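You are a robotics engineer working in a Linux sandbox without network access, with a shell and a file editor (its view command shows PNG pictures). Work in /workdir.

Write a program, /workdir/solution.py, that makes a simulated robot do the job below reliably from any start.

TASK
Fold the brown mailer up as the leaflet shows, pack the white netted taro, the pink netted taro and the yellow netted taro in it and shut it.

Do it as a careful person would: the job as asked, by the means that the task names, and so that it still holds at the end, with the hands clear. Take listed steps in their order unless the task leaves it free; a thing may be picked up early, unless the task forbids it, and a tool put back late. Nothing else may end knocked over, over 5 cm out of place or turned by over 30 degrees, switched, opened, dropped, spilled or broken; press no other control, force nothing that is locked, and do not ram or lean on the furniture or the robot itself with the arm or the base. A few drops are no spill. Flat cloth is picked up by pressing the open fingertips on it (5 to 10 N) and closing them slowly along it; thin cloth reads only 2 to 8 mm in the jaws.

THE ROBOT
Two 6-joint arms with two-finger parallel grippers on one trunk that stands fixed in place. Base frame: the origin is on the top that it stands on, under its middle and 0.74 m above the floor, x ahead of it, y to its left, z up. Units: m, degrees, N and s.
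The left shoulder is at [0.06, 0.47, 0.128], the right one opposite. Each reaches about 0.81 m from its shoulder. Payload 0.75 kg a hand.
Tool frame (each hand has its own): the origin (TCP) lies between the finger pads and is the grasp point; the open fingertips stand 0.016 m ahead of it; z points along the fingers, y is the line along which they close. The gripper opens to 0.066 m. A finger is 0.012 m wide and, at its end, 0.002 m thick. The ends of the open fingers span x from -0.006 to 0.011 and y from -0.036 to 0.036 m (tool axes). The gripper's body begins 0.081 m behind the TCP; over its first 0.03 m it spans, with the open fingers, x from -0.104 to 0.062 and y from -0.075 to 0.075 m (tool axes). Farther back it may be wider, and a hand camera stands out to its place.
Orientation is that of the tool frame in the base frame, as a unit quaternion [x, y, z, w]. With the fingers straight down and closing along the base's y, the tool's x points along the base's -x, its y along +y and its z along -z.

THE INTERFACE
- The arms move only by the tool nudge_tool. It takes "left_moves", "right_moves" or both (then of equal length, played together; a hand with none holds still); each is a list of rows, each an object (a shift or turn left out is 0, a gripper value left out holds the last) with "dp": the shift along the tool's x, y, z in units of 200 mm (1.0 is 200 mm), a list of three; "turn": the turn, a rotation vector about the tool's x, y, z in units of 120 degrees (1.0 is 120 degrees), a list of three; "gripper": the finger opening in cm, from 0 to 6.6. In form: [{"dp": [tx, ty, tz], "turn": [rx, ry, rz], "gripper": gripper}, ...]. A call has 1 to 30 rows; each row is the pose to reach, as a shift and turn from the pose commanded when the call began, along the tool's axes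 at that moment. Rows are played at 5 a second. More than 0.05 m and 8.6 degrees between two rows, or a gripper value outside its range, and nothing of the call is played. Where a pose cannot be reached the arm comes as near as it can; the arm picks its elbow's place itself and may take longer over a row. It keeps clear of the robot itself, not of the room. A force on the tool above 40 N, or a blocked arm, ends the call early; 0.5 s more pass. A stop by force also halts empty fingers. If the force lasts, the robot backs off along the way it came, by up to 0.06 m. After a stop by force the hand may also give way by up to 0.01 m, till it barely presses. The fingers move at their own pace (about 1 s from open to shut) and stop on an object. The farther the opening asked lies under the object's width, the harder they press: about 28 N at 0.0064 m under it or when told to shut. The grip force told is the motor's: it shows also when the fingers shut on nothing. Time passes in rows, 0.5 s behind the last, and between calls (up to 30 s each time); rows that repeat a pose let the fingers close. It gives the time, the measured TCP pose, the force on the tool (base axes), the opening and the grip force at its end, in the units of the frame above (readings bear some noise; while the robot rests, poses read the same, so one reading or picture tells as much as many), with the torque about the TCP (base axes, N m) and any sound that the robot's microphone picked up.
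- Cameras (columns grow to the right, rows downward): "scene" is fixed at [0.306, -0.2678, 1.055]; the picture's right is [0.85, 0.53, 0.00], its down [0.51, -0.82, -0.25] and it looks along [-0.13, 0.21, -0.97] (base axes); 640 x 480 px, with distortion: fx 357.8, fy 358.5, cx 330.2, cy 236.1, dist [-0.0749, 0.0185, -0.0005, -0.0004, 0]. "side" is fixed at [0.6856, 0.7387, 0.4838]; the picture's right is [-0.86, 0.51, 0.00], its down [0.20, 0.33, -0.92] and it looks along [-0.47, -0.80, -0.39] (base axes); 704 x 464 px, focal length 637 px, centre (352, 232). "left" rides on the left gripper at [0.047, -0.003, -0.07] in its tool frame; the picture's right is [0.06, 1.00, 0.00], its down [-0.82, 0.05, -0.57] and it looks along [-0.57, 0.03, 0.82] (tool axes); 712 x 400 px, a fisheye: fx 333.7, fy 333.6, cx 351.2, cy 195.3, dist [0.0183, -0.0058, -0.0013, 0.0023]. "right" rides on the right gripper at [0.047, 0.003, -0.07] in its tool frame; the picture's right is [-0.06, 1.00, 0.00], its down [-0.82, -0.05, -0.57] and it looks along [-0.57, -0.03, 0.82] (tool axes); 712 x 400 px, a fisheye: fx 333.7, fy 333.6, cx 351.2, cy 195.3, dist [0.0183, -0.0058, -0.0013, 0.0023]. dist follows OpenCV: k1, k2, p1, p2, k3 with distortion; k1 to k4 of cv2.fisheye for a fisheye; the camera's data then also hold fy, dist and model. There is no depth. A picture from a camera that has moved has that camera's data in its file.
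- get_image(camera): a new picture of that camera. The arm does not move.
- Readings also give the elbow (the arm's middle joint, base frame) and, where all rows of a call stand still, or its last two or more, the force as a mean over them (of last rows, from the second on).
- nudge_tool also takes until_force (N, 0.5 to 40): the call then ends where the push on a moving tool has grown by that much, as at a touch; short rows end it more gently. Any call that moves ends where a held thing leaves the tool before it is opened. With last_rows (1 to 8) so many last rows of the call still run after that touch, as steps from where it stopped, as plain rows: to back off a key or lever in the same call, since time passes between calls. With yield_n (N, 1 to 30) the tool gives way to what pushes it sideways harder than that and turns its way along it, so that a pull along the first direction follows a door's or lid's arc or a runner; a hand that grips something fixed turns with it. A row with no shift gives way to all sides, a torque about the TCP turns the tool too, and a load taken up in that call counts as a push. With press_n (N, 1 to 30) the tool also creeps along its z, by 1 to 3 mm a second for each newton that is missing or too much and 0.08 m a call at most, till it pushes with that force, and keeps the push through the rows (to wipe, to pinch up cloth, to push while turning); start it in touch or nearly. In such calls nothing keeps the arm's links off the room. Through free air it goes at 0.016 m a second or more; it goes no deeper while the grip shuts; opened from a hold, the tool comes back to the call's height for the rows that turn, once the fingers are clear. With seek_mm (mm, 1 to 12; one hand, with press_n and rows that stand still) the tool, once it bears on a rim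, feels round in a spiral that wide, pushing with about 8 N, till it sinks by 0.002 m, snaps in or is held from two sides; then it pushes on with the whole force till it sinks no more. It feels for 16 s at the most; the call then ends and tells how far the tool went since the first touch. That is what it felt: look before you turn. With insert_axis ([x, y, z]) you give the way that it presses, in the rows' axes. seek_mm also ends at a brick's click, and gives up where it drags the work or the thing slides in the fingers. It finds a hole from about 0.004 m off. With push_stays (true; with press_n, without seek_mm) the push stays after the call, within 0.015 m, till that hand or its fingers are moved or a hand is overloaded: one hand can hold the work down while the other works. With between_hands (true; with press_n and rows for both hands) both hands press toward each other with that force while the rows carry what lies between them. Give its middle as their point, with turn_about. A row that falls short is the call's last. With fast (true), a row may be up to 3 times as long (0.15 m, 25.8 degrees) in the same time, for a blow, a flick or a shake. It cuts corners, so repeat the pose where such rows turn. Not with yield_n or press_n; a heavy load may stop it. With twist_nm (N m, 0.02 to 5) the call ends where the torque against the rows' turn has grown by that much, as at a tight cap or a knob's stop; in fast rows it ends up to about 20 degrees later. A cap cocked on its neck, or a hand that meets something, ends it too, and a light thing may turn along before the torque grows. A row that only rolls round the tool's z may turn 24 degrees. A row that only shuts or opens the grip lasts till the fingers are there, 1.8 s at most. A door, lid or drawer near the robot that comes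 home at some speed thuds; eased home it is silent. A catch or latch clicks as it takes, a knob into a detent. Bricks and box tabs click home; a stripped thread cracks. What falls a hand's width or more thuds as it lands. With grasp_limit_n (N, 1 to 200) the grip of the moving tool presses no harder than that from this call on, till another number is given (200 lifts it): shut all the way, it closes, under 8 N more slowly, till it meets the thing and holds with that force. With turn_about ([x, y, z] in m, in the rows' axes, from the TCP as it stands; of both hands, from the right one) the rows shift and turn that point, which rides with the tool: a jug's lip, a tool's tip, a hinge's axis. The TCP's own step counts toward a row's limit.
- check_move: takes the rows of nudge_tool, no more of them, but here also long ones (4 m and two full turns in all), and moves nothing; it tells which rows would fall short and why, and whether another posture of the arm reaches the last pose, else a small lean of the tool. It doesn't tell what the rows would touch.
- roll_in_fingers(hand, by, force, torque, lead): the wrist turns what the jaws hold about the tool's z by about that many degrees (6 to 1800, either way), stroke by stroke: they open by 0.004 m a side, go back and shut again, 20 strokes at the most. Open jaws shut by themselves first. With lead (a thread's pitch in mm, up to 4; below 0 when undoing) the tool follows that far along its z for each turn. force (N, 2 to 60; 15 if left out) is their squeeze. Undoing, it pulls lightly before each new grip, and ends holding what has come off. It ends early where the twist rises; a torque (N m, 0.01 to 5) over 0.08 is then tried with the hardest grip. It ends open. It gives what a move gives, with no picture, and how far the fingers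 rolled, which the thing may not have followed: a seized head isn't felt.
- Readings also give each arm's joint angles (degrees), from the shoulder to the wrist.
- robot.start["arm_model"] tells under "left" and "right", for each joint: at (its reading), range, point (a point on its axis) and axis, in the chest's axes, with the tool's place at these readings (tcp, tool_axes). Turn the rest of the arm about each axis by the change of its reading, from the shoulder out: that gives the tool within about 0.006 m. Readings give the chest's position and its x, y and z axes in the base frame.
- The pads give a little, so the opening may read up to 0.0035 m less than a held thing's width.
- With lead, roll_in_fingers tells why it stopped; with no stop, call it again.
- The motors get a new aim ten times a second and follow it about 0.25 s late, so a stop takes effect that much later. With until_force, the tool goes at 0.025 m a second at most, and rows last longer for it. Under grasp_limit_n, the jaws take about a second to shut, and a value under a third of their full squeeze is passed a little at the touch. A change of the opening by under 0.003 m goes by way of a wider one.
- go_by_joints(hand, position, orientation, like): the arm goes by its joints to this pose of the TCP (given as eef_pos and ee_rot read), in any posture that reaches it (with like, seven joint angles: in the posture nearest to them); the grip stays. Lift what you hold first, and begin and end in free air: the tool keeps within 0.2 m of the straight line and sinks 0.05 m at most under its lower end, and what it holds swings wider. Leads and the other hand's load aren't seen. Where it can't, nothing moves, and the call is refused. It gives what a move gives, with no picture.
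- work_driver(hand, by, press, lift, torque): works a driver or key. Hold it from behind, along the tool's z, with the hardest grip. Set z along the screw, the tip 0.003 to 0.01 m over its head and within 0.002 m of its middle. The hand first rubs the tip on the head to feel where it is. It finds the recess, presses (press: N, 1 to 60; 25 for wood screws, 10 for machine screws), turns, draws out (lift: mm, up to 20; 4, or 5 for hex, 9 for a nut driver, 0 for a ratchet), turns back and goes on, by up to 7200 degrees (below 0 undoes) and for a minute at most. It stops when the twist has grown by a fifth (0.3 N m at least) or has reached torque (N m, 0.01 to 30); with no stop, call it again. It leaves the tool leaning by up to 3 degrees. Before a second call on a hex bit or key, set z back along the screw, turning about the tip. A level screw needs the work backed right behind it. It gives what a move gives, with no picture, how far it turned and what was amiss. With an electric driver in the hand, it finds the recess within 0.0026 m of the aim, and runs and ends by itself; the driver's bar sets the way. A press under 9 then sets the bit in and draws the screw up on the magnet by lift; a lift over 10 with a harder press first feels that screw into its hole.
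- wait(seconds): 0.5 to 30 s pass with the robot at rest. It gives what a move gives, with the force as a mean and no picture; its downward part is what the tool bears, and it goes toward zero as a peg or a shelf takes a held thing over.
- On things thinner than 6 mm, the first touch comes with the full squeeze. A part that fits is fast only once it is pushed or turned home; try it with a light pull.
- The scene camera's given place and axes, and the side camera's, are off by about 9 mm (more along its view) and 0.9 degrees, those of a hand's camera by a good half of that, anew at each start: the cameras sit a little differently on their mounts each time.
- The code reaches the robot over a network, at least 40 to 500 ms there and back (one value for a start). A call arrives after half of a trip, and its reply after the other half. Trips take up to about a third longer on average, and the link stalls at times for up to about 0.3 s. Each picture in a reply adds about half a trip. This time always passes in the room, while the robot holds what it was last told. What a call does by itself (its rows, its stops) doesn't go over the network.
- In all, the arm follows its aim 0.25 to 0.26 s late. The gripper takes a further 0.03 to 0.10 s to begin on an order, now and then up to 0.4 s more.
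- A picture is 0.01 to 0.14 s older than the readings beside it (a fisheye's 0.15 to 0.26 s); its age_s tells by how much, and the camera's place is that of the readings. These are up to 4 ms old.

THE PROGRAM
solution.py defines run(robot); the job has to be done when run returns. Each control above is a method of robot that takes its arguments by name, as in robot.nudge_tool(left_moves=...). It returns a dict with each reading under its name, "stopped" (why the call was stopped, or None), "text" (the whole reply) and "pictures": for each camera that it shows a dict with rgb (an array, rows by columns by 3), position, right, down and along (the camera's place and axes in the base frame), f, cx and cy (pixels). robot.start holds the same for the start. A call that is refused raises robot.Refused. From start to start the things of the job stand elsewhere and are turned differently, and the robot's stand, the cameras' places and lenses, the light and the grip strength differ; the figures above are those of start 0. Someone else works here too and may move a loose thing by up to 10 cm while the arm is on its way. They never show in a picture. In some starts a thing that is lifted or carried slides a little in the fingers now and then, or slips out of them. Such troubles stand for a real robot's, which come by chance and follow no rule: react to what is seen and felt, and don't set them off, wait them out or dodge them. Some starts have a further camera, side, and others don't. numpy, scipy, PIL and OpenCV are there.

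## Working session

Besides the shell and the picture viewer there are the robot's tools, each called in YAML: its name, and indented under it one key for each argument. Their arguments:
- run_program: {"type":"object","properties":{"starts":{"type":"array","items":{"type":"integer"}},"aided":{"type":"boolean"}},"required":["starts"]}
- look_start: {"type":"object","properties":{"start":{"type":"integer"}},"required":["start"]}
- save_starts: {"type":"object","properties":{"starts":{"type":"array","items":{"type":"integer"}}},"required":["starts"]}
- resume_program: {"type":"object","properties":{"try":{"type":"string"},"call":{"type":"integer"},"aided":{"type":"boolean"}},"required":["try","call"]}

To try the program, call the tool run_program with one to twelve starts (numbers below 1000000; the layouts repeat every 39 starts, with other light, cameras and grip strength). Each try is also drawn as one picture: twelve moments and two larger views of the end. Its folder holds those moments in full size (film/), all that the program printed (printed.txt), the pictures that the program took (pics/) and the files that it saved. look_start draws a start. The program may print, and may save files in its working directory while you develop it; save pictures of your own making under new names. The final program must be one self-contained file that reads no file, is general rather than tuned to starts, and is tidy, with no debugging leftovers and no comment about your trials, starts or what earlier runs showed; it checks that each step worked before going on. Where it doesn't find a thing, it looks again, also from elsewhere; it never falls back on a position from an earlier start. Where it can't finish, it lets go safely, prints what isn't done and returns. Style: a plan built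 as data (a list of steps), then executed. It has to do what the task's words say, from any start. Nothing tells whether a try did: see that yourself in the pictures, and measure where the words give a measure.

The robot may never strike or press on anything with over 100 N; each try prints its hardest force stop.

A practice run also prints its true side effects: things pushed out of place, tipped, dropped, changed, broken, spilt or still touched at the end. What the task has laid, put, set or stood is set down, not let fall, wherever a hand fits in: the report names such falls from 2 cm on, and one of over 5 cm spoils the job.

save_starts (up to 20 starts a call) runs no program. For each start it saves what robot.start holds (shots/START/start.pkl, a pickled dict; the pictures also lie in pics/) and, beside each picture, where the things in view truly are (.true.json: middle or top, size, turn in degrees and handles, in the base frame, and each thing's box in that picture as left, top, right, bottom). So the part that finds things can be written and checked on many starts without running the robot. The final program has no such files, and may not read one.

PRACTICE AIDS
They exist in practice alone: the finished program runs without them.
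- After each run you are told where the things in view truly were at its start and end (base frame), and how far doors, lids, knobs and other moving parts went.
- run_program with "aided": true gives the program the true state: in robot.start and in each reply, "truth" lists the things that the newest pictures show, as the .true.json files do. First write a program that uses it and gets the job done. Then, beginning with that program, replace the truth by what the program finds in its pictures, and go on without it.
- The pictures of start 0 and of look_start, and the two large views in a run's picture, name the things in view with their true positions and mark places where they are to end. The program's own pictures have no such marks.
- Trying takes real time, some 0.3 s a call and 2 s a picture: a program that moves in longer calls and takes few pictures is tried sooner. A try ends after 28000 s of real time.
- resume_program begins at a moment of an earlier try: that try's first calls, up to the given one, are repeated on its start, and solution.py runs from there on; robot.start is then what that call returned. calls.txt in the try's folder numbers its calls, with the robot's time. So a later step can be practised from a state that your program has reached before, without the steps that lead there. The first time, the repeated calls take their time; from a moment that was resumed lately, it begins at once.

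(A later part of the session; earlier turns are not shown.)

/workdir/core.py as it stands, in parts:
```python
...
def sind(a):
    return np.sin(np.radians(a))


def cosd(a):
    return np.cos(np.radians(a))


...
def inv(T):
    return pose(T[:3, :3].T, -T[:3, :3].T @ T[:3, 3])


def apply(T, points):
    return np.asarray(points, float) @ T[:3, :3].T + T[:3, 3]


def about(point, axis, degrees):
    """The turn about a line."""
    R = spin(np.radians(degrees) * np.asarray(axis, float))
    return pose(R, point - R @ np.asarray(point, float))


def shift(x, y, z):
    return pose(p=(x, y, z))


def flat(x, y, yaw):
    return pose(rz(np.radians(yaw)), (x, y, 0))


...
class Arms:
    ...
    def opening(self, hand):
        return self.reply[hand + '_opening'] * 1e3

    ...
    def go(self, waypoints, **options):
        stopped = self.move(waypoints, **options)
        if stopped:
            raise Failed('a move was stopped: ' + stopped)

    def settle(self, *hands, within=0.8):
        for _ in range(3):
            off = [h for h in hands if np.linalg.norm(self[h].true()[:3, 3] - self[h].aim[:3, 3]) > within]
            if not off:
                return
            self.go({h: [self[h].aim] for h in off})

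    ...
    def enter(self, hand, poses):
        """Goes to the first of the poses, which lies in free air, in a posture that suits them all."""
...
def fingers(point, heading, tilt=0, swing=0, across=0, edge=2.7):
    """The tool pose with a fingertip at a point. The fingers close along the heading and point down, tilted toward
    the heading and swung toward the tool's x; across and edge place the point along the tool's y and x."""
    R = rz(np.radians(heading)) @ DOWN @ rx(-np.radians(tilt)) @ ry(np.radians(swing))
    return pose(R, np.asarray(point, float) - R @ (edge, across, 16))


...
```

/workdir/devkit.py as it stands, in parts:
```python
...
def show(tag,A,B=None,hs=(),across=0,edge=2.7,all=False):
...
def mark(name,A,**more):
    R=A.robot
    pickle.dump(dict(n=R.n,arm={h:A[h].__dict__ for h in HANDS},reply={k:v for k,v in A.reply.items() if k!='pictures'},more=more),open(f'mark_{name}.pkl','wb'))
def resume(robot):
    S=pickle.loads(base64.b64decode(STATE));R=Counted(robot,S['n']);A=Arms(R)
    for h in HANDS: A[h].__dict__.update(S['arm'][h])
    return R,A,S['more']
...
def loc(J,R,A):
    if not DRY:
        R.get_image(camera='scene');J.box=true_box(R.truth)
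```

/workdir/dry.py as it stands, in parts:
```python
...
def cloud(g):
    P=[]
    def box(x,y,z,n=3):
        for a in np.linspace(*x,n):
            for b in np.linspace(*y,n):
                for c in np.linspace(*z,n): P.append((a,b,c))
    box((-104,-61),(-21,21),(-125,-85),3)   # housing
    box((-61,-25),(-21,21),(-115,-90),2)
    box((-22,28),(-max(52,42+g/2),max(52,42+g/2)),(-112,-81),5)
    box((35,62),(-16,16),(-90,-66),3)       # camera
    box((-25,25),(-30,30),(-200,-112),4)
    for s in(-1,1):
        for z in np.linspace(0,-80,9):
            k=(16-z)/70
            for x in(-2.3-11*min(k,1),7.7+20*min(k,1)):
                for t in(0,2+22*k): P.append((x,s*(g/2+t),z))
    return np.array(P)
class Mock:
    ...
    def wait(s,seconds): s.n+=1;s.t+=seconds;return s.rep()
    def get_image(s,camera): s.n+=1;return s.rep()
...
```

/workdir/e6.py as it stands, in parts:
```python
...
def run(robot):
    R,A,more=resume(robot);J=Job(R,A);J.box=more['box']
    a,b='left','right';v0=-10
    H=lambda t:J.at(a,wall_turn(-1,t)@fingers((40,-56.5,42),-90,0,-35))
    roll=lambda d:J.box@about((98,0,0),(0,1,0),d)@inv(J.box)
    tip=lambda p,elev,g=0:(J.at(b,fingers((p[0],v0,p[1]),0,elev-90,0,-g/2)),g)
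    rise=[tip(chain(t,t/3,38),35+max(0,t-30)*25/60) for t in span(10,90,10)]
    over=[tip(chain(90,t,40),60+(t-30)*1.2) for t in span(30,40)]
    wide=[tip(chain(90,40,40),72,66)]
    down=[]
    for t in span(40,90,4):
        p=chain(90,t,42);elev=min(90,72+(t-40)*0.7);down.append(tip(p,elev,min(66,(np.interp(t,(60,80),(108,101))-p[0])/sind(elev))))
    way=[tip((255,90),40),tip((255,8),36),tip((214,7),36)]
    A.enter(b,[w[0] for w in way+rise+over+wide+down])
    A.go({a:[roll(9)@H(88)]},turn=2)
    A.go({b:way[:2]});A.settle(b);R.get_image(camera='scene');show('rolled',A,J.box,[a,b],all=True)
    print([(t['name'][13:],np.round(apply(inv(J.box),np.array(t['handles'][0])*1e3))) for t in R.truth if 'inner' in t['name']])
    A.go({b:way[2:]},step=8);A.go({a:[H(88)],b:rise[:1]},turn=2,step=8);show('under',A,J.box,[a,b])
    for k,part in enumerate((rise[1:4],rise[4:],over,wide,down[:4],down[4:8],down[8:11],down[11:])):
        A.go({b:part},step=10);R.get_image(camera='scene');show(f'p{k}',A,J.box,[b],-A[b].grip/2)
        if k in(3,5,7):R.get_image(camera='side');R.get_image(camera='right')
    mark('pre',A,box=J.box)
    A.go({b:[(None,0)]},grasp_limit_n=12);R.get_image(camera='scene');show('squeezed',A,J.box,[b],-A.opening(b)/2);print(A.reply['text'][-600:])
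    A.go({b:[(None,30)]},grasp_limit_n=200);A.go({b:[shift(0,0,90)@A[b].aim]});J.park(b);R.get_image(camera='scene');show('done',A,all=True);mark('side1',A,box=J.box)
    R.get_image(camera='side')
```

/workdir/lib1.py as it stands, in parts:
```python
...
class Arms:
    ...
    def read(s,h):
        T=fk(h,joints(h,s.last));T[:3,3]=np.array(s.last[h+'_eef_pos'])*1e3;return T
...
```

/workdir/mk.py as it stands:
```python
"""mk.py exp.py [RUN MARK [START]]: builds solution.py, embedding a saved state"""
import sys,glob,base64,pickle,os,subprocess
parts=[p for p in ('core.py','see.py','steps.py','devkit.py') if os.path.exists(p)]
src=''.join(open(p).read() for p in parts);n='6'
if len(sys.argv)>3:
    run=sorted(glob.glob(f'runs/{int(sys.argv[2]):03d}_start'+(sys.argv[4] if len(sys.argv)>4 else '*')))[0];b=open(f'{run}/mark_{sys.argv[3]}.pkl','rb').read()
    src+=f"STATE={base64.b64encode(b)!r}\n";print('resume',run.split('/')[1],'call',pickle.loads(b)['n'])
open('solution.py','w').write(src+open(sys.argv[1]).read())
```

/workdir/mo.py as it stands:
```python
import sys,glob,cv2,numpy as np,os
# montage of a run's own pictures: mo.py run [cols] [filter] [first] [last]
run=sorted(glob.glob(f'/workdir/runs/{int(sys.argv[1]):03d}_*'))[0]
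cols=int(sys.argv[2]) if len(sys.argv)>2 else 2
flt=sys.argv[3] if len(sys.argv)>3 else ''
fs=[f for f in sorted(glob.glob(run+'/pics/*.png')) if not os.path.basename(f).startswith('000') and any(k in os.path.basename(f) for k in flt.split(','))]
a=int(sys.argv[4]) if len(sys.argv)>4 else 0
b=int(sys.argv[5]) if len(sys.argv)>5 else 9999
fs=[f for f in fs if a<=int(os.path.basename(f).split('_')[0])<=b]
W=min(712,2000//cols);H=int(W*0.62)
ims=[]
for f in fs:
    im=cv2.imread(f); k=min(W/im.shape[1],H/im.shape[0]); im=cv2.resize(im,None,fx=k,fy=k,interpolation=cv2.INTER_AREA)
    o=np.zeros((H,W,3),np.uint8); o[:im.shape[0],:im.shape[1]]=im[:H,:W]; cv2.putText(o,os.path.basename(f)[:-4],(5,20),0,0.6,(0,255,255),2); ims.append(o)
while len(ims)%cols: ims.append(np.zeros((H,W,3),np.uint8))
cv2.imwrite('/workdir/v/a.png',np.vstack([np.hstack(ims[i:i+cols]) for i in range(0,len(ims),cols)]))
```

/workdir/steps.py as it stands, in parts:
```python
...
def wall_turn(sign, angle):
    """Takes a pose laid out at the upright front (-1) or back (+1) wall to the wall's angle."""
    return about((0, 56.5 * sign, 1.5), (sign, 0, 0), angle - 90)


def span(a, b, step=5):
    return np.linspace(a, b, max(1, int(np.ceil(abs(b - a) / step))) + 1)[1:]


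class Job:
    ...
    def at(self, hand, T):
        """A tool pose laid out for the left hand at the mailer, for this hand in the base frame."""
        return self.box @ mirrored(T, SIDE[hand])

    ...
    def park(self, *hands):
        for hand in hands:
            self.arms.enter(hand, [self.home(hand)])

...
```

resume_program:
  try: "017_start6"
  call: 110
  aided: true

```text
start 6: the program crashed; ended at 263 s after 5 calls; force stops 1, the hardest at 40 N; side effects: taro box front is still touched; picture: runs/018_start6/film.png
truly, at the start (base frame, m): brown mailer middle [0.242, -0.009, 0.002], turned 87.0 degrees; white netted taro middle [0.17, -0.352, 0.017], turned 163.0 degrees; brown mailer inside top [0.238, -0.009, 0.003], turned 87.0 degrees; pink netted taro middle [0.031, -0.23, 0.017], turned 146.0 degrees; yellow netted taro middle [0.046, 0.275, 0.018], turned 176.0 degrees; brown mailer front wall middle [0.329, -0.014, 0.002], turned to 0.0 degrees (shut 90.0, open 0.0); brown mailer left front ear middle [0.321, -0.134, 0.002], turned to -0.0 degrees (shut 90.0, open 0.0); brown mailer right front ear middle [0.335, 0.105, 0.002], turned to -0.0 degrees (shut 90.0, open 0.0); brown mailer back wall middle [0.154, -0.004, 0.002], turned to -0.0 degrees (shut 90.0, open 0.0); brown mailer left outer wall middle [0.234, -0.139, 0.002], turned to -0.0 degrees (shut 90.0, open 0.0); brown mailer right outer wall middle [0.249, 0.12, 0.002], turned to -0.0 degrees (shut 90.0, open 0.0); brown mailer left wall top middle [0.232, -0.174, 0.002], turned to 0.0 degrees (shut 90.0, open 0.0); brown mailer right wall top middle [0.251, 0.155, 0.002], turned to 0.0 degrees (shut 90.0, open 0.0); brown mailer left back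 ear middle [0.148, -0.124, 0.002], turned to 0.0 degrees (shut 90.0, open 0.0); brown mailer right back ear middle [0.162, 0.115, 0.002], turned to 0.0 degrees (shut 90.0, open 0.0); brown mailer left inner wall middle [0.23, -0.208, 0.002], turned to 0.0 degrees (shut 90.0, open 0.0)
truly, at the end (base frame, m): brown mailer middle [0.252, 0.004, 0.017], turned 91.0 degrees; white netted taro middle [0.17, -0.352, 0.017], turned 163.0 degrees; brown mailer inside top [0.248, 0.004, 0.019], turned 91.0 degrees; pink netted taro middle [0.031, -0.23, 0.017], turned 146.0 degrees; yellow netted taro middle [0.046, 0.275, 0.018], turned 176.0 degrees; brown mailer front wall middle [0.309, 0.01, 0.048], turned to 89.2 degrees (shut 90.0, open 0.0); brown mailer right front ear middle [0.282, 0.105, 0.033], turned to 86.6 degrees (shut 90.0, open 0.0); brown mailer left inner wall middle [0.256, -0.192, 0.049], turned to 0.9 degrees (shut 90.0, open 0.0); brown mailer left wall top middle [0.256, -0.159, 0.043], turned to 0.9 degrees (shut 90.0, open 0.0); brown mailer right outer wall middle [0.25, 0.133, 0.002], turned to 7.4 degrees (shut 90.0, open 0.0); brown mailer right back ear middle [0.206, 0.108, 0.039], turned to 78.4 degrees (shut 90.0, open 0.0); brown mailer back wall middle [0.184, 0.007, 0.047], turned to 68.9 degrees (shut 90.0, open 0.0); brown mailer right wall top middle [0.249, 0.168, 0.002], turned to 1.0 degrees (shut 90.0, open 0.0); brown mailer left outer wall middle [0.255, -0.124, 0.037], turned to 0.6 degrees (shut 90.0, open 0.0); brown mailer left front ear middle [0.286, -0.087, 0.062], turned to 84.1 degrees (shut 90.0, open 0.0); brown mailer right inner wall middle [0.248, 0.202, 0.002], turned to 0.3 degrees (shut 90.0, open 0.0)
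truly, parts that move: brown mailer front wall turns from 90 (shut) to 0 (open) degrees: 0 at the start, 0 to 93.1 on the way, 89.2 at the end; brown mailer left front ear turns from 90 (shut) to 0 (open) degrees: -0 at the start, -1.8 to 141.7 on the way, 84.1 at the end; brown mailer right front ear turns from 90 (shut) to 0 (open) degrees: -0 at the start, -1.2 to 145.7 on the way, 86.6 at the end; brown mailer back wall turns from 90 (shut) to 0 (open) degrees: -0 at the start, -2 to 131.3 on the way, 68.9 at the end; brown mailer left outer wall turns from 90 (shut) to 0 (open) degrees: -0 at the start, -0 to 2.6 on the way, 0.6 at the end; brown mailer right outer wall turns from 90 (shut) to 0 (open) degrees: -0 at the start, -0.8 to 7.5 on the way, 7.4 at the end; brown mailer left wall top turns from 90 (shut) to 0 (open) degrees: 0 at the start, 0 to 4.6 on the way, 0.9 at the end; brown mailer right wall top turns from 90 (shut) to 0 (open) degrees: 0 at the start, -0.3 to 1 on the way, 1 at the end
[rolled #114] box=[253 4 18 y91 t9] B=68.9 F=89.3 LFe=84.1 Li=0.9 Lt=0.9 RBe=78.4 RFe=86.6 Ro=7.5 Rt=0.9 | l (47 -58 50) e(0.1 -0.4 -0.2) F(-6 -3 -2) g2 | r (-255 -10 8) e(-0.2 -0.1 -0.5) F(-1 0 14) g0
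[('left inner wall', array([-217.,    2.,   54.])), ('right inner wall', array([224.,  -2.,   2.]))]
Traceback (most recent call last):
  File "solution.py", line 440, in run
    A.go({b:way[2:]},step=8);A.go({a:[H(88)],b:rise[:1]},turn=2,step=8);show('under',A,J.box,[a,b])
    ~~~~^^^^^^^^^^^^^^^^^^^^
  File "solution.py", line 253, in go
    raise Failed('a move was stopped: ' + stopped)
<run_path>.Failed: a move was stopped: stopped in row 4 (right hand): the force on the tool passed its limit at 40 N (the readings are from after the stop); the commanded pose is now the measured one
```

```bash
cd /workdir && sed -i 's/box((-22,28),(-max(52,42+g\/2),max(52,42+g\/2)),(-112,-81),5)/box((-22,28),(-max(68,42+g\/2),max(68,42+g\/2)),(-112,-81),5)/' dry.py && python - <<'EOF'
s=open('/workdir/e6.py').read()
s=s.replace("way=[tip((255,90),40),tip((255,8),36),tip((214,7),36)]","way=[tip((255,90),40),tip((255,20),40),tip((208,20),40)]")
s=s.replace("35+max(0,t-30)*25/60) for t in span(10,90,10)]","40+max(0,t-30)*20/60) for t in span(5,90,9)]")
open('/workdir/e6.py','w').write(s)
EOF
python mk.py e6.py 17 ears_right && python dry.py 6
```

```text
resume 017_start6 call 110
dry ok 145 calls 283 s
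```

resume_program:
  try: "017_start6"
  call: 110
  aided: true

```text
start 6: the program crashed; ended at 281 s after 22 calls; force stops 1, the hardest at 46 N; side effects: taro box front is still touched; taro box left inner is still touched; picture: runs/019_start6/film.png
truly, at the start (base frame, m): brown mailer middle [0.242, -0.009, 0.002], turned 87.0 degrees; white netted taro middle [0.17, -0.352, 0.017], turned 163.0 degrees; brown mailer inside top [0.238, -0.009, 0.003], turned 87.0 degrees; pink netted taro middle [0.031, -0.23, 0.017], turned 146.0 degrees; yellow netted taro middle [0.046, 0.275, 0.018], turned 176.0 degrees; brown mailer front wall middle [0.329, -0.014, 0.002], turned to 0.0 degrees (shut 90.0, open 0.0); brown mailer left front ear middle [0.321, -0.134, 0.002], turned to -0.0 degrees (shut 90.0, open 0.0); brown mailer right front ear middle [0.335, 0.105, 0.002], turned to -0.0 degrees (shut 90.0, open 0.0); brown mailer back wall middle [0.154, -0.004, 0.002], turned to -0.0 degrees (shut 90.0, open 0.0); brown mailer left outer wall middle [0.234, -0.139, 0.002], turned to -0.0 degrees (shut 90.0, open 0.0); brown mailer right outer wall middle [0.249, 0.12, 0.002], turned to -0.0 degrees (shut 90.0, open 0.0); brown mailer left wall top middle [0.232, -0.174, 0.002], turned to 0.0 degrees (shut 90.0, open 0.0); brown mailer right wall top middle [0.251, 0.155, 0.002], turned to 0.0 degrees (shut 90.0, open 0.0); brown mailer left back ear middle [0.148, -0.124, 0.002], turned to 0.0 degrees (shut 90.0, open 0.0); brown mailer right back ear middle [0.162, 0.115, 0.002], turned to 0.0 degrees (shut 90.0, open 0.0); brown mailer left inner wall middle [0.23, -0.208, 0.002], turned to 0.0 degrees (shut 90.0, open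 0.0)
truly, at the end (base frame, m): brown mailer middle [0.253, 0.003, 0.002], turned 91.0 degrees; white netted taro middle [0.17, -0.352, 0.017], turned 163.0 degrees; brown mailer inside top [0.249, 0.003, 0.003], turned 91.0 degrees; pink netted taro middle [0.031, -0.23, 0.017], turned 146.0 degrees; yellow netted taro middle [0.046, 0.275, 0.018], turned 176.0 degrees; brown mailer left inner wall middle [0.255, -0.096, 0.066], turned to 8.7 degrees (shut 90.0, open 0.0); brown mailer front wall middle [0.311, 0.004, 0.033], turned to 88.3 degrees (shut 90.0, open 0.0); brown mailer right front ear middle [0.284, 0.1, 0.033], turned to 86.6 degrees (shut 90.0, open 0.0); brown mailer left front ear middle [0.288, -0.093, 0.032], turned to 85.8 degrees (shut 90.0, open 0.0); brown mailer left wall top middle [0.256, -0.128, 0.055], turned to 98.6 degrees (shut 90.0, open 0.0); brown mailer left outer wall middle [0.256, -0.113, 0.028], turned to 55.3 degrees (shut 90.0, open 0.0); brown mailer left back ear middle [0.211, -0.088, 0.039], turned to 100.6 degrees (shut 90.0, open 0.0); brown mailer right outer wall middle [0.251, 0.133, 0.003], turned to 0.8 degrees (shut 90.0, open 0.0); brown mailer right back ear middle [0.207, 0.102, 0.039], turned to 78.4 degrees (shut 90.0, open 0.0); brown mailer left lid wing middle [0.156, -0.109, 0.112], turned to 1.1 degrees (shut 90.0, open 0.0); brown mailer back wall middle [0.185, 0.002, 0.031], turned to 68.3 degrees (shut 90.0, open 0.0)
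truly, parts that move: brown mailer front wall turns from 90 (shut) to 0 (open) degrees: 0 at the start, 0 to 89.2 on the way, 88.3 at the end; brown mailer left front ear turns from 90 (shut) to 0 (open) degrees: -0 at the start, -0 to 90.1 on the way, 85.8 at the end; brown mailer right front ear turns from 90 (shut) to 0 (open) degrees: -0 at the start, -0 to 86.7 on the way, 86.6 at the end; brown mailer back wall turns from 90 (shut) to 0 (open) degrees: -0 at the start, -0 to 70.8 on the way, 68.3 at the end; brown mailer left outer wall turns from 90 (shut) to 0 (open) degrees: -0 at the start, -0 to 90.4 on the way, 55.3 at the end; brown mailer right outer wall turns from 90 (shut) to 0 (open) degrees: -0 at the start, -0 to 7.5 on the way, 0.8 at the end; brown mailer left wall top turns from 90 (shut) to 0 (open) degrees: 0 at the start, 0 to 98.6 on the way, 98.6 at the end; brown mailer right wall top turns from 90 (shut) to 0 (open) degrees: 0 at the start, 0 to 0.8 on the way, 0.8 at the end
[rolled #117] box=[253 4 17 y91 t8] B=68.9 F=89.1 LFe=84.1 Li=0.9 Lt=0.9 RBe=78.4 RFe=86.6 Ro=7.5 | l (48 -58 51) e(0.3 0.1 0.1) F(-5 -3 -2) g2 | r (-256 -10 19) e(-0.6 -0.1 -0.7) F(0 -1 2) g0
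[('left inner wall', array([-216.,    3.,   53.])), ('right inner wall', array([224.,  -2.,   2.]))]
[under #119] box=[253 4 2 y91 t1] F=87.4 LBe=78.0 Li=8.7 Lo=17.1 Lt=9.5 Ro=0.8 Rt=0.8 | l (42 -59 42) e(1.9 -1.1 -0.1) F(6 3 1) g2 | r (-202 -10 33) e(0.2 -0.2 1.2) F(-2 0 -5) g0
[p0 #121] box=[254 4 2 y91 t0] Li=9.6 Lo=40.8 Lt=10.4 Lw=1.1 | r (-170 -9 79) e(-1.3 1.0 -1.1) F(-1 0 -4) g0
[p1 #123] F=88.2 LBe=96.1 LFe=90.1 Li=11.7 Lo=90.4 Lt=46.9 | r (-63 -10 88) e(-0.9 0.4 -2.8) F(-8 3 1) g0
[p2 #125] LBe=100.1 Li=16.1 Lt=60.0 | r (-55 -10 79) e(-0.2 0.4 0.7) F(-8 4 0) g0
[p3 #127] box=[253 3 2 y91 t0] B=70.7 LBe=66.2 LFe=84.1 Li=14.6 Lo=41.9 Lt=93.9 | r (-112 -7 65) e(5.5 2.8 7.4) F(4 -2 6) g66
[p4 #131] B=68.2 LBe=94.5 LFe=85.6 Li=9.3 Lo=53.2 Lt=98.1 | r (-99 -7 67) e(8.9 2.6 19.4) F(-7 8 28) g55
Traceback (most recent call last):
  File "solution.py", line 442, in run
    A.go({b:part},step=10);R.get_image(camera='scene');show(f'p{k}',A,J.box,[b],-A[b].grip/2)
    ~~~~^^^^^^^^^^^^^^^^^^
  File "solution.py", line 253, in go
    raise Failed('a move was stopped: ' + stopped)
<run_path>.Failed: a move was stopped: stopped in row 3 (right hand): the force on the tool passed its limit at 46 N (the readings are from after the stop); the commanded pose is now the measured one
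```

```bash
cd /workdir && cat > e6.py <<'EOF'
def chain(a,b,c,d):
    p=np.array([98.3,1.5])
    for L,t in ((62.9,a),(7,a+b),(d,a+b+c)): p=p+L*np.array([cosd(t),sind(t)])
    return p+1.5*np.array([sind(t),-cosd(t)])
def run(robot):
    R,A,more=resume(robot);J=Job(R,A);J.box=more['box']
    a,b='left','right';v0=-10
    H=lambda t:J.at(a,wall_turn(-1,t)@fingers((40,-56.5,42),-90,0,-35))
    roll=lambda d:J.box@about((98,0,0),(0,1,0),d)@inv(J.box)
    tip=lambda p,elev,g=0:(J.at(b,fingers((p[0],v0,p[1]),0,elev-90,0,-g/2)),g)
    rise=[tip(chain(t,10,10,38),np.interp(t,(20,60),(40,50)),np.interp(t,(45,90),(0,66))) for t in span(5,90,5)]
    down=[]
    for t in span(20,180,8):
        inner=max(10+(t-20)/16,t-88);p=chain(90,t-inner,inner,np.interp(t,(20,120),(38,42)));elev=np.interp(t,(20,60,100,150),(50,46,58,90))
        down.append(tip(p,elev,min(66,(np.interp(t,(130,170),(104,101.5))-p[0])/sind(elev))))
    way=[tip((255,90),40),tip((255,20),40),tip((208,20),40)]
    A.enter(b,[w[0] for w in way+rise+down])
    A.go({a:[roll(9)@H(88)]},turn=2)
    A.go({b:way[:2]});A.settle(b)
    A.go({b:way[2:]},step=8);A.go({a:[H(88)],b:rise[:1]},turn=2,step=8);show('under',A,J.box,[a,b])
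    for k,part in enumerate((rise[1:],down[:5],down[5:10],down[10:13],down[13:16],down[16:18],down[18:])):
        A.go({b:part},step=8);R.get_image(camera='scene');show(f'p{k}',A,J.box,[b],A[b].grip/2)
        if k in(2,4,6):R.get_image(camera='side');R.get_image(camera='right')
    mark('pre',A,box=J.box)
    A.go({b:[(None,0)]},grasp_limit_n=12);R.get_image(camera='scene');show('squeezed',A,J.box,[b],A.opening(b)/2)
    A.go({b:[(None,30)]},grasp_limit_n=200);A.go({b:[shift(0,0,90)@A[b].aim]});J.park(b);R.get_image(camera='scene');show('done',A,all=True);mark('side1',A,box=J.box)
    R.get_image(camera='side')
EOF
python mk.py e6.py 17 ears_right && python dry.py 6
```

```text
resume 017_start6 call 110
dry ok 142 calls 283 s
```

resume_program:
  try: "017_start6"
  call: 110
  aided: true

```text
start 6: the program crashed; ended at 287 s after 29 calls; force stops 1, the hardest at 40 N; side effects: taro box front is still touched; taro box left side is still touched; taro box left inner is still touched; picture: runs/020_start6/film.png
truly, at the start (base frame, m): brown mailer middle [0.242, -0.009, 0.002], turned 87.0 degrees; white netted taro middle [0.17, -0.352, 0.017], turned 163.0 degrees; brown mailer inside top [0.238, -0.009, 0.003], turned 87.0 degrees; pink netted taro middle [0.031, -0.23, 0.017], turned 146.0 degrees; yellow netted taro middle [0.046, 0.275, 0.018], turned 176.0 degrees; brown mailer front wall middle [0.329, -0.014, 0.002], turned to 0.0 degrees (shut 90.0, open 0.0); brown mailer left front ear middle [0.321, -0.134, 0.002], turned to -0.0 degrees (shut 90.0, open 0.0); brown mailer right front ear middle [0.335, 0.105, 0.002], turned to -0.0 degrees (shut 90.0, open 0.0); brown mailer back wall middle [0.154, -0.004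, 0.002], turned to -0.0 degrees (shut 90.0, open 0.0); brown mailer left outer wall middle [0.234, -0.139, 0.002], turned to -0.0 degrees (shut 90.0, open 0.0); brown mailer right outer wall middle [0.249, 0.12, 0.002], turned to -0.0 degrees (shut 90.0, open 0.0); brown mailer left wall top middle [0.232, -0.174, 0.002], turned to 0.0 degrees (shut 90.0, open 0.0); brown mailer right wall top middle [0.251, 0.155, 0.002], turned to 0.0 degrees (shut 90.0, open 0.0); brown mailer left back ear middle [0.148, -0.124, 0.002], turned to 0.0 degrees (shut 90.0, open 0.0); brown mailer right back ear middle [0.162, 0.115, 0.002], turned to 0.0 degrees (shut 90.0, open 0.0); brown mailer left inner wall middle [0.23, -0.208, 0.002], turned to 0.0 degrees (shut 90.0, open 0.0)
truly, at the end (base frame, m): brown mailer middle [0.253, 0.001, 0.002], turned 92.0 degrees; white netted taro middle [0.17, -0.352, 0.017], turned 163.0 degrees; brown mailer inside top [0.249, 0.0, 0.003], turned 92.0 degrees; pink netted taro middle [0.031, -0.23, 0.017], turned 146.0 degrees; yellow netted taro middle [0.046, 0.275, 0.018], turned 176.0 degrees; brown mailer left inner wall middle [0.255, -0.074, 0.048], turned to 107.8 degrees (shut 90.0, open 0.0); brown mailer left wall top middle [0.256, -0.097, 0.068], turned to 30.5 degrees (shut 90.0, open 0.0); brown mailer left outer wall middle [0.256, -0.098, 0.033], turned to 89.2 degrees (shut 90.0, open 0.0); brown mailer left front ear middle [0.288, -0.093, 0.032], turned to 89.5 degrees (shut 90.0, open 0.0); brown mailer front wall middle [0.31, 0.003, 0.033], turned to 88.3 degrees (shut 90.0, open 0.0); brown mailer left back ear middle [0.212, -0.096, 0.039], turned to 89.2 degrees (shut 90.0, open 0.0); brown mailer right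 front ear middle [0.282, 0.098, 0.032], turned to 86.6 degrees (shut 90.0, open 0.0); brown mailer right outer wall middle [0.248, 0.131, 0.002], turned to 0.6 degrees (shut 90.0, open 0.0); brown mailer right back ear middle [0.205, 0.099, 0.038], turned to 78.4 degrees (shut 90.0, open 0.0); brown mailer back wall middle [0.185, -0.002, 0.031], turned to 69.2 degrees (shut 90.0, open 0.0); brown mailer left lid wing middle [0.159, -0.113, 0.112], turned to 1.0 degrees (shut 90.0, open 0.0)
truly, parts that move: brown mailer front wall turns from 90 (shut) to 0 (open) degrees: 0 at the start, 0 to 89.2 on the way, 88.3 at the end; brown mailer left front ear turns from 90 (shut) to 0 (open) degrees: -0 at the start, -0 to 90 on the way, 89.5 at the end; brown mailer right front ear turns from 90 (shut) to 0 (open) degrees: -0 at the start, -0 to 86.7 on the way, 86.6 at the end; brown mailer back wall turns from 90 (shut) to 0 (open) degrees: -0 at the start, -0 to 69.2 on the way, 69.2 at the end; brown mailer left outer wall turns from 90 (shut) to 0 (open) degrees: -0 at the start, -0 to 90.4 on the way, 89.2 at the end; brown mailer right outer wall turns from 90 (shut) to 0 (open) degrees: -0 at the start, -0 to 7.5 on the way, 0.6 at the end; brown mailer left wall top turns from 90 (shut) to 0 (open) degrees: 0 at the start, 0 to 50.7 on the way, 30.5 at the end; brown mailer right wall top turns from 90 (shut) to 0 (open) degrees: 0 at the start, 0 to 0.8 on the way, 0.8 at the end
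[under #118] box=[254 4 2 y91 t0] B=68.8 F=87.6 LBe=78.0 LFe=84.1 Li=9.1 Lo=17.7 Lt=10.0 RBe=78.4 RFe=86.6 Ro=0.8 Rt=0.8 | l (42 -59 42) e(1.9 -1.1 0.1) F(6 3 1) g2 | r (-201 -11 34) e(-0.3 -0.6 1.7) F(-2 1 -5) g0
[p0 #120] LBe=90.8 LFe=90.0 Li=7.5 Lo=90.4 Lt=8.9 Lw=1.1 | r (-88 -8 106) e(-2.6 1.8 -1.8) F(-6 4 2) g66
[p1 #122] LBe=95.5 Li=13.1 Lt=46.4 | r (-56 -10 92) e(3.2 -0.4 2.1) F(1 -1 6) g62
[p2 #124] box=[254 3 2 y91 t0] LBe=97.4 Li=57.8 Lt=50.6 | r (-49 -10 58) e(1.1 0.2 -1.2) F(-4 4 3) g63
[p3 #128] box=[253 3 2 y91 t0] LBe=90.3 Li=84.2 Lo=88.7 Lt=42.6 | r (-54 -9 45) e(2.0 0.6 2.5) F(-3 2 3) g51
[p4 #130] box=[253 2 2 y92 t0] F=88.4 LBe=89.1 Li=105.8 Lt=31.9 | r (-62 -9 38) e(5.4 1.0 8.0) F(-2 4 15) g37
[p5 #134] box=[253 1 2 y92 t0] Li=110.9 Lo=89.5 Lt=28.6 | r (-69 -10 38) e(8.9 0.5 13.3) F(10 -1 16) g34
[p6 #136] Li=111.8 | r (-76 -10 37) e(14.3 0.0 14.2) F(14 -3 29) g34
Traceback (most recent call last):
  File "solution.py", line 443, in run
    A.go({b:[(None,0)]},grasp_limit_n=12);R.get_image(camera='scene');show('squeezed',A,J.box,[b],A.opening(b)/2)
    ~~~~^^^^^^^^^^^^^^^^^^^^^^^^^^^^^^^^^
  File "solution.py", line 253, in go
    raise Failed('a move was stopped: ' + stopped)
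<run_path>.Failed: a move was stopped: stopped in row 1 (right hand): the force on the tool passed its limit at 40 N (the readings are from after the stop); the commanded pose is now the measured one
```

```bash
cd /workdir && python mo.py 20 2 side,right
```

```text
(no output)
```

View /workdir/v/a.png

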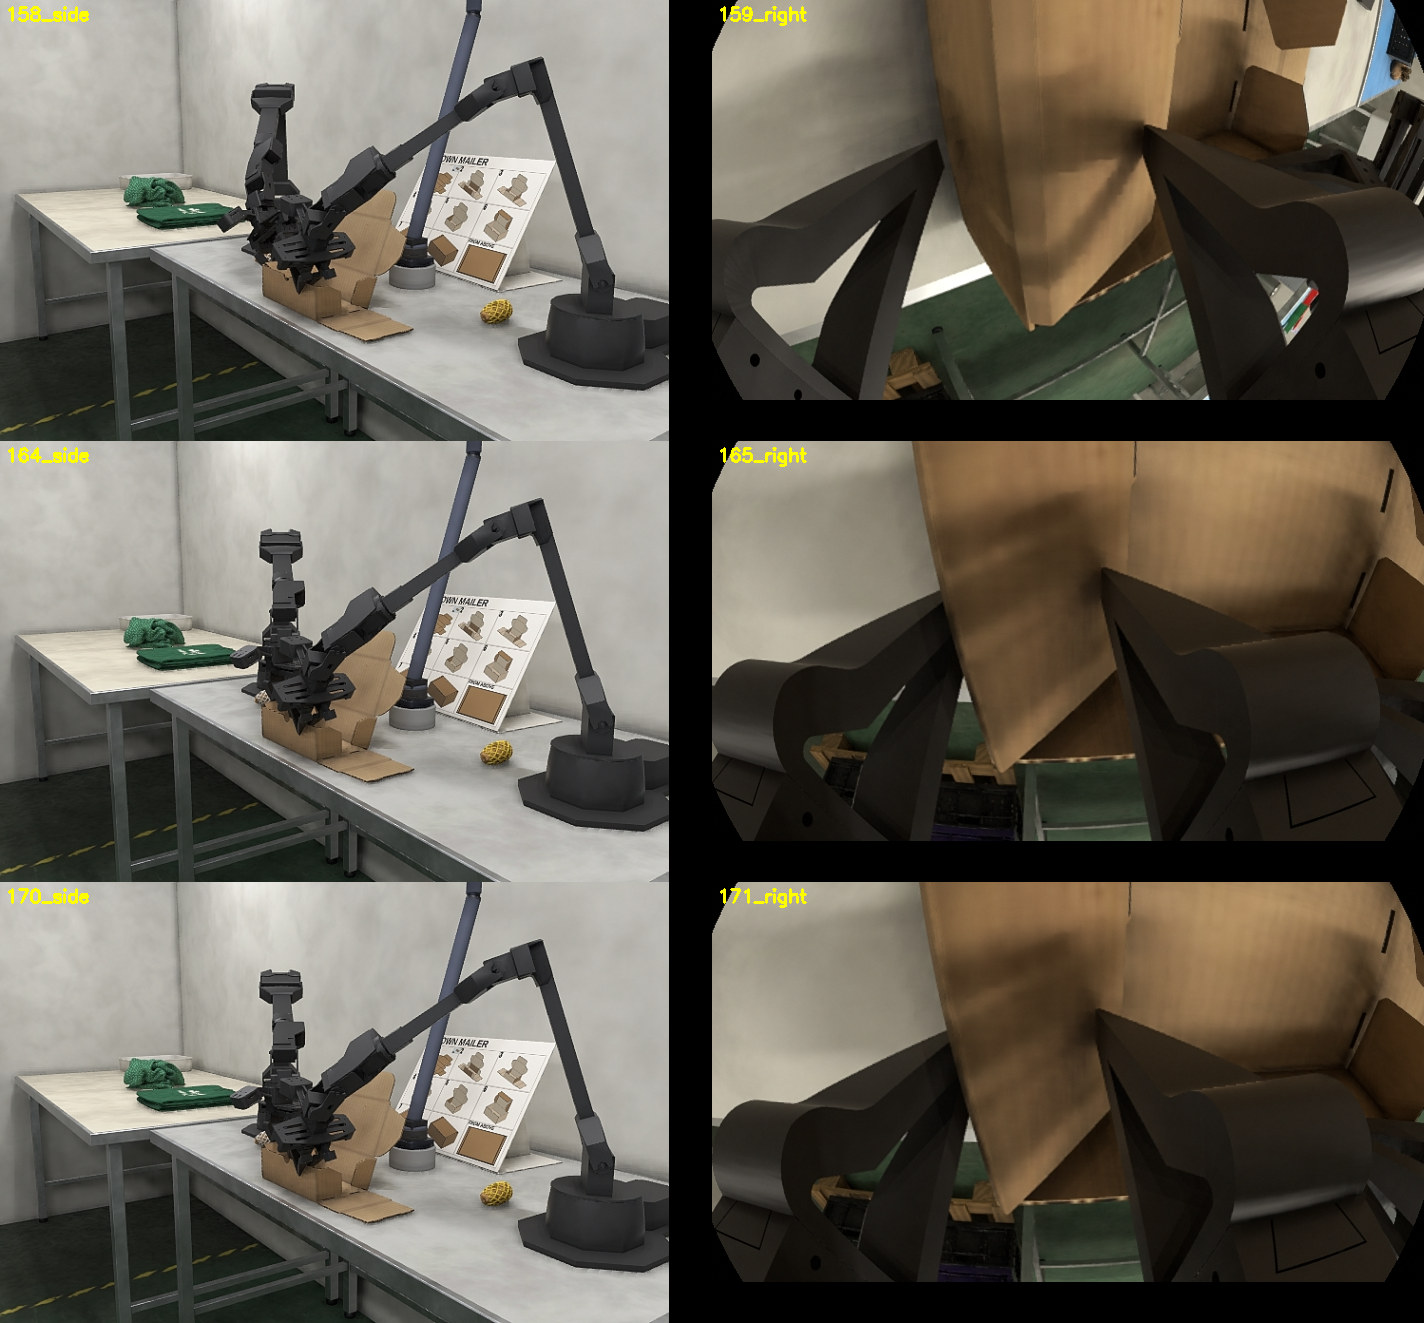

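```bash
cd /workdir && cat > e7.py <<'EOF'
def run(robot):
    R,A,more=resume(robot);J=Job(R,A);J.box=more['box']
    a,b='right','left'
    W=lambda t:J.at(a,wall_turn(-1,t)@fingers((80,-56.5,42),-90,0,-53))
    Q=lambda h,s,t,gap=0:J.at(h,fingers(apply(wall_turn(s,t),(20,s*(58+gap),51.5)),-90,22*s,-15))
    A.enter(b,[Q(b,-1,120,10)@shift(0,0,-70),Q(b,-1,120),Q(b,-1,160)])
    A.go({a:[W(t) for t in span(80,125)]})
    A.go({b:[(Q(b,-1,125,8),0)]});A.settle(b);A.go({b:[Q(b,-1,130)],a:[W(128)]},step=4)
    A.go({a:[(None,30)]});A.go({a:[W(125)@shift(0,0,-90)]});A.go({a:[shift(0,-60,100)@A[a].aim]})
    A[b].pressing=True
    for t in (135,141,147,153,159):
        A.go({b:[Q(b,-1,t)]},step=3);R.get_image(camera='scene');show(f'f{t}',A,J.box,[b])
    R.wait(seconds=10);R.get_image(camera='scene');show('held',A,J.box,[b])
    A.go({b:[Q(b,-1,t) for t in span(159,135)]},step=4);A[b].pressing=False
    A.go({b:[Q(b,-1,t) for t in span(135,70)]+[Q(b,-1,70)@shift(0,0,-70)]},step=8);J.park(a,b);loc(J,R,A);show('rest',A,all=True)
    A.enter(a,[W(86)@shift(0,0,-90),W(86)]);A.go({a:[(None,40),W(86)]});A.settle(a);A.go({a:[(None,8)]});A.go({a:[(None,0)]})
    J.box=flat(345,0,90);A.go({a:[W(86)]},step=10)
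    roll=lambda d:J.box@about((-98,0,0),(0,-1,0),d)@inv(J.box)
    A.go({a:[roll(8)@W(86)]},turn=2)
    E=lambda wall,ear,s=15,low=0:J.at(b,wall_turn(1,wall)@about((95,56.5,0),(0,0,-1),ear)@fingers((95+s,56.5-low,44.5),-90,0,-62))
    E0=E(0,45,15,33)
    to=lambda u,z:shift(*(J.box[:3,:3]@(u-105.6,0,z-12)))@E0
    back=shift(-90,0,0)
    A.enter(b,[shift(0,0,70)@E(10,10)@shift(0,0,-70),to(170,30),to(170,7),to(136,7),E(0,45),E(60,0),back@E(70,0),back@E(100,0),back@E(130,0)])
    A.go({b:[(to(170,30),66),to(165,8)]});A.settle(b);A.go({b:[to(136,8)]},step=10)
    A.go({a:[W(86)]},turn=2)
    A.go({b:[to(128,16),E0]},step=6)
    A.go({b:[(E(0,45),8)]},step=5);A.go({b:[(None,0)]});show('pinched',A,J.box,[b])
    A.go({b:[E(t,max(0,45-t*0.75)) for t in span(0,70)]})
    J.box=flat(255,0,90);A.go({a:[W(86)],b:[E(70,0)]},step=10)
    A.go({a:[(None,50)]});A.go({a:[W(86)@shift(0,0,-90)]});J.park(a)
    A.go({b:[E(t,0) for t in span(70,122)]});loc(J,R,A);show('b122',A,J.box,[b]);mark('b122',A,box=J.box)
    A.enter(a,[Q(a,1,120,10)@shift(0,0,-70),Q(a,1,120),Q(a,1,160)])
    A.go({a:[(Q(a,1,120,8),0)]});A.settle(a);A.go({a:[Q(a,1,127)],b:[E(125,0)]},step=4)
    A.go({b:[(None,30)]});A.go({b:[E(122,0)@shift(0,0,-70)]});A.go({b:[shift(0,60,100)@A[b].aim]})
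    A[a].pressing=True
    for t in (135,141,147,153,159):
        A.go({a:[Q(a,1,t)]},step=3);R.get_image(camera='scene');show(f'b{t}',A,J.box,[a])
    R.wait(seconds=10);R.get_image(camera='side');show('held',A,J.box,[a])
    A.go({a:[Q(a,1,t) for t in span(159,135)]},step=4);A[a].pressing=False
    out=[shift(-2*(135-t),0,0)@Q(a,1,135) for t in span(135,120)]
    A.go({a:[Q(a,1,t)@about((0,0,16),(1,0,0),0) for t in span(135,110)]},step=8)
    A.go({a:[shift(-90,-60,30)@A[a].aim,shift(-90,-230,80)@A[a].aim]},step=8);J.park(a,b);loc(J,R,A);show('rest',A,all=True);mark('walls',A,box=J.box)
EOF
python mk.py e7.py 16 front && python dry.py 6
```

```text
resume 016_start6 call 25
dry ok 91 calls 187 s
```

resume_program:
  try: "016_start6"
  call: 25
  aided: true

```text
start 6: the program ran to its end; ended at 212 s after 81 calls; force stops 0; side effects: none; picture: runs/021_start6/film.png
truly, at the start (base frame, m): brown mailer middle [0.242, -0.009, 0.002], turned 87.0 degrees; white netted taro middle [0.17, -0.352, 0.017], turned 163.0 degrees; brown mailer inside top [0.238, -0.009, 0.003], turned 87.0 degrees; pink netted taro middle [0.031, -0.23, 0.017], turned 146.0 degrees; yellow netted taro middle [0.046, 0.275, 0.018], turned 176.0 degrees; brown mailer front wall middle [0.329, -0.014, 0.002], turned to 0.0 degrees (shut 90.0, open 0.0); brown mailer left front ear middle [0.321, -0.134, 0.002], turned to -0.0 degrees (shut 90.0, open 0.0); brown mailer right front ear middle [0.335, 0.105, 0.002], turned to -0.0 degrees (shut 90.0, open 0.0); brown mailer back wall middle [0.154, -0.004, 0.002], turned to -0.0 degrees (shut 90.0, open 0.0); brown mailer left outer wall middle [0.234, -0.139, 0.002], turned to -0.0 degrees (shut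 90.0, open 0.0); brown mailer right outer wall middle [0.249, 0.12, 0.002], turned to -0.0 degrees (shut 90.0, open 0.0); brown mailer left wall top middle [0.232, -0.174, 0.002], turned to 0.0 degrees (shut 90.0, open 0.0); brown mailer right wall top middle [0.251, 0.155, 0.002], turned to 0.0 degrees (shut 90.0, open 0.0); brown mailer left back ear middle [0.148, -0.124, 0.002], turned to 0.0 degrees (shut 90.0, open 0.0); brown mailer right back ear middle [0.162, 0.115, 0.002], turned to 0.0 degrees (shut 90.0, open 0.0); brown mailer left inner wall middle [0.23, -0.208, 0.002], turned to 0.0 degrees (shut 90.0, open 0.0)
truly, at the end (base frame, m): brown mailer middle [0.352, 0.029, 0.002], turned 116.0 degrees; white netted taro middle [0.17, -0.352, 0.017], turned 163.0 degrees; brown mailer inside top [0.349, 0.028, 0.003], turned 116.0 degrees; pink netted taro middle [0.031, -0.23, 0.017], turned 146.0 degrees; yellow netted taro middle [0.046, 0.275, 0.018], turned 176.0 degrees; brown mailer left lid wing middle [0.31, -0.113, 0.112], turned to 1.1 degrees (shut 90.0, open 0.0); brown mailer right inner wall middle [0.266, 0.209, 0.002], turned to -0.0 degrees (shut 90.0, open 0.0); brown mailer right front ear middle [0.356, 0.164, 0.031], turned to -1.1 degrees (shut 90.0, open 0.0); brown mailer right wall top middle [0.281, 0.178, 0.002], turned to 0.3 degrees (shut 90.0, open 0.0); brown mailer right outer wall middle [0.296, 0.147, 0.002], turned to -0.0 degrees (shut 90.0, open 0.0); brown mailer right lid wing middle [0.214, 0.085, 0.111], turned to 0.3 degrees (shut 90.0, open 0.0); brown mailer right back ear middle [0.242, 0.109, 0.031], turned to 6.9 degrees (shut 90.0, open 0.0); brown mailer left back ear middle [0.343, -0.108, 0.03],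 turned to 0.8 degrees (shut 90.0, open 0.0); brown mailer tuck flap middle [0.235, -0.027, 0.188], turned to -0.0 degrees (shut 90.0, open 0.0); brown mailer left inner wall middle [0.439, -0.15, 0.003], turned to 1.0 degrees (shut 90.0, open 0.0); brown mailer left wall top middle [0.424, -0.119, 0.002], turned to 0.9 degrees (shut 90.0, open 0.0)
truly, parts that move: brown mailer front wall turns from 90 (shut) to 0 (open) degrees: 0 at the start, 0 to 129.3 on the way, 80.4 at the end; brown mailer left front ear turns from 90 (shut) to 0 (open) degrees: -0 at the start, -1.5 to -0 on the way, -0.8 at the end; brown mailer right front ear turns from 90 (shut) to 0 (open) degrees: -0 at the start, -1.2 to -0 on the way, -1.1 at the end; brown mailer back wall turns from 90 (shut) to 0 (open) degrees: -0 at the start, -1.8 to 124.9 on the way, 67.7 at the end; brown mailer left outer wall turns from 90 (shut) to 0 (open) degrees: -0 at the start, -0 to 2.6 on the way, -0 at the end; brown mailer right outer wall turns from 90 (shut) to 0 (open) degrees: -0 at the start, -0 to 1.3 on the way, -0 at the end; brown mailer left wall top turns from 90 (shut) to 0 (open) degrees: 0 at the start, 0 to 4.1 on the way, 0.9 at the end; brown mailer right wall top turns from 90 (shut) to 0 (open) degrees: 0 at the start, 0 to 0.3 on the way, 0.3 at the end
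[f135 #37] box=[253 1 2 y90 t0] F=85.3 RFe=-1.2 | l (20 -23 39) e(0.2 -0.6 0.8) F(-7 -7 -1) g0
[f141 #39] box=[250 1 2 y91 t0] F=84.0 | l (21 -21 35) e(0.9 -2.5 0.4) F(-7 -7 -1) g0
[f147 #41] box=[245 1 2 y92 t0] F=83.1 | l (22 -18 29) e(1.5 -2.2 -0.9) F(-7 -8 -1) g0
[f153 #43] box=[242 1 2 y92 t0] | l (21 -14 25) e(0.9 -1.6 -0.1) F(-7 -7 -2) g0
[f159 #45] box=[240 1 2 y92 t0] | l (20 -13 23) e(0.3 -2.2 2.2) F(-6 -6 -1) g0
[held #47] box=[239 2 2 y92 t0] | l (20 -13 23) e(0.3 -2.2 2.2) F(-6 -6 -1) g0
[rest #52] box=[238 2 2 y93 t0] F=81.3 LBe=1.2 RFe=-1.2
[pinched #71] box=[343 -3 3 y90 t1] B=-1.8 F=88.5 LFe=-0.8 Li=1.2 Lt=1.3 RBe=44.8 Ro=0.8 | l (105 101 13) e(-0.9 1.3 1.0) F(-6 -0 -5) g2
[b122 #78] box=[255 -5 3 y91 t1] B=120.8 F=81.2 Lw=1.2 RBe=0.6 | l (112 33 39) e(-3.8 1.2 1.3) F(1 1 6) g2
[b135 #89] box=[347 25 2 y115 t2] B=74.2 RBe=6.9 Ro=-0.0 lid=1.4 | r (-20 19 38) e(0.2 -2.8 0.2) F(-2 2 2) g0
[b141 #91] box=[348 26 2 y115 t3] | r (-21 15 33) e(-0.6 -3.5 -1.2) F(-3 2 1) g0
[b147 #93] box=[349 27 2 y115 t3] | r (-21 12 30) e(-0.8 -3.6 -0.4) F(-3 1 1) g0
[b153 #95] box=[350 27 2 y115 t3] | r (-20 9 25) e(-0.5 -3.2 -0.4) F(-3 2 1) g0
[b159 #97] box=[352 29 2 y116 t3] F=80.4 | r (-21 7 20) e(-0.6 -3.1 -0.9) F(1 0 2) g0
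[held #99] box=[352 29 2 y116 t2] | r (-21 7 20) e(-0.6 -3.1 -0.9) F(1 0 2) g0
[rest #106] box=[352 29 2 y116 t0] LBe=0.8 Li=1.0 Lt=0.9 Lw=1.1 RBe=6.9 RFe=-1.1
```

```bash
cd /workdir && python - <<'EOF'
s=open('/workdir/e6.py').read()
s=s.replace("""    way=[tip((255,90),40)""","""    A.go({a:[H(82)]});A.go({a:[(None,40)]});A.go({a:[H(82)@shift(0,0,-90)]});J.park(a);loc(J,R,A);show('free',A,all=True);mark('ears',A,box=J.box)
    G=lambda t:J.at(a,wall_turn(1,t)@fingers((5,56.5,160),-90,0,-12))
    A.enter(a,[G(71)@shift(0,0,-95),G(71),G(93)]);A.go({a:[(None,66),G(71)]});A.settle(a);A.go({a:[(None,8)]});A.go({a:[(None,0)]})
    A.go({a:[G(t) for t in span(71,92)]},turn=3);loc(J,R,A);show('lid',A,J.box,[a]);G0=A[a].aim
    way=[tip((255,90),40)""")
s=s.replace("roll(9)@H(88)","roll(9)@G0").replace("A.go({a:[H(88)],b:rise[:1]}","A.go({a:[G0],b:rise[:1]}")
s=s.replace("A.settle(b)\n","A.settle(b);R.get_image(camera='scene');show('rolled',A,J.box,[a])\n    print([(t['name'][13:],np.round(apply(inv(J.box),np.array(t['handles'][0])*1e3))) for t in R.truth if 'inner' in t['name']])\n")
open('/workdir/e8.py','w').write(s)
EOF
python mk.py e8.py 17 ears_right && python dry.py 6
```

```text
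resume 017_start6 call 110
dry ok 152 calls 299 s!! call 149: hands 15 mm apart, body 135 mm over table
```

```bash
cd /workdir && sed -i 's/A.go({b:\[shift(0,0,90)@A\[b\].aim\]})/A.go({b:[shift(0,0,55)@A[b].aim,shift(0,-70,80)@A[b].aim]})/' e8.py && python mk.py e8.py 17 ears_right && python dry.py 6
```

```text
resume 017_start6 call 110
dry ok 152 calls 299 s!! call 149: hands 17 mm apart, body 132 mm over table
```

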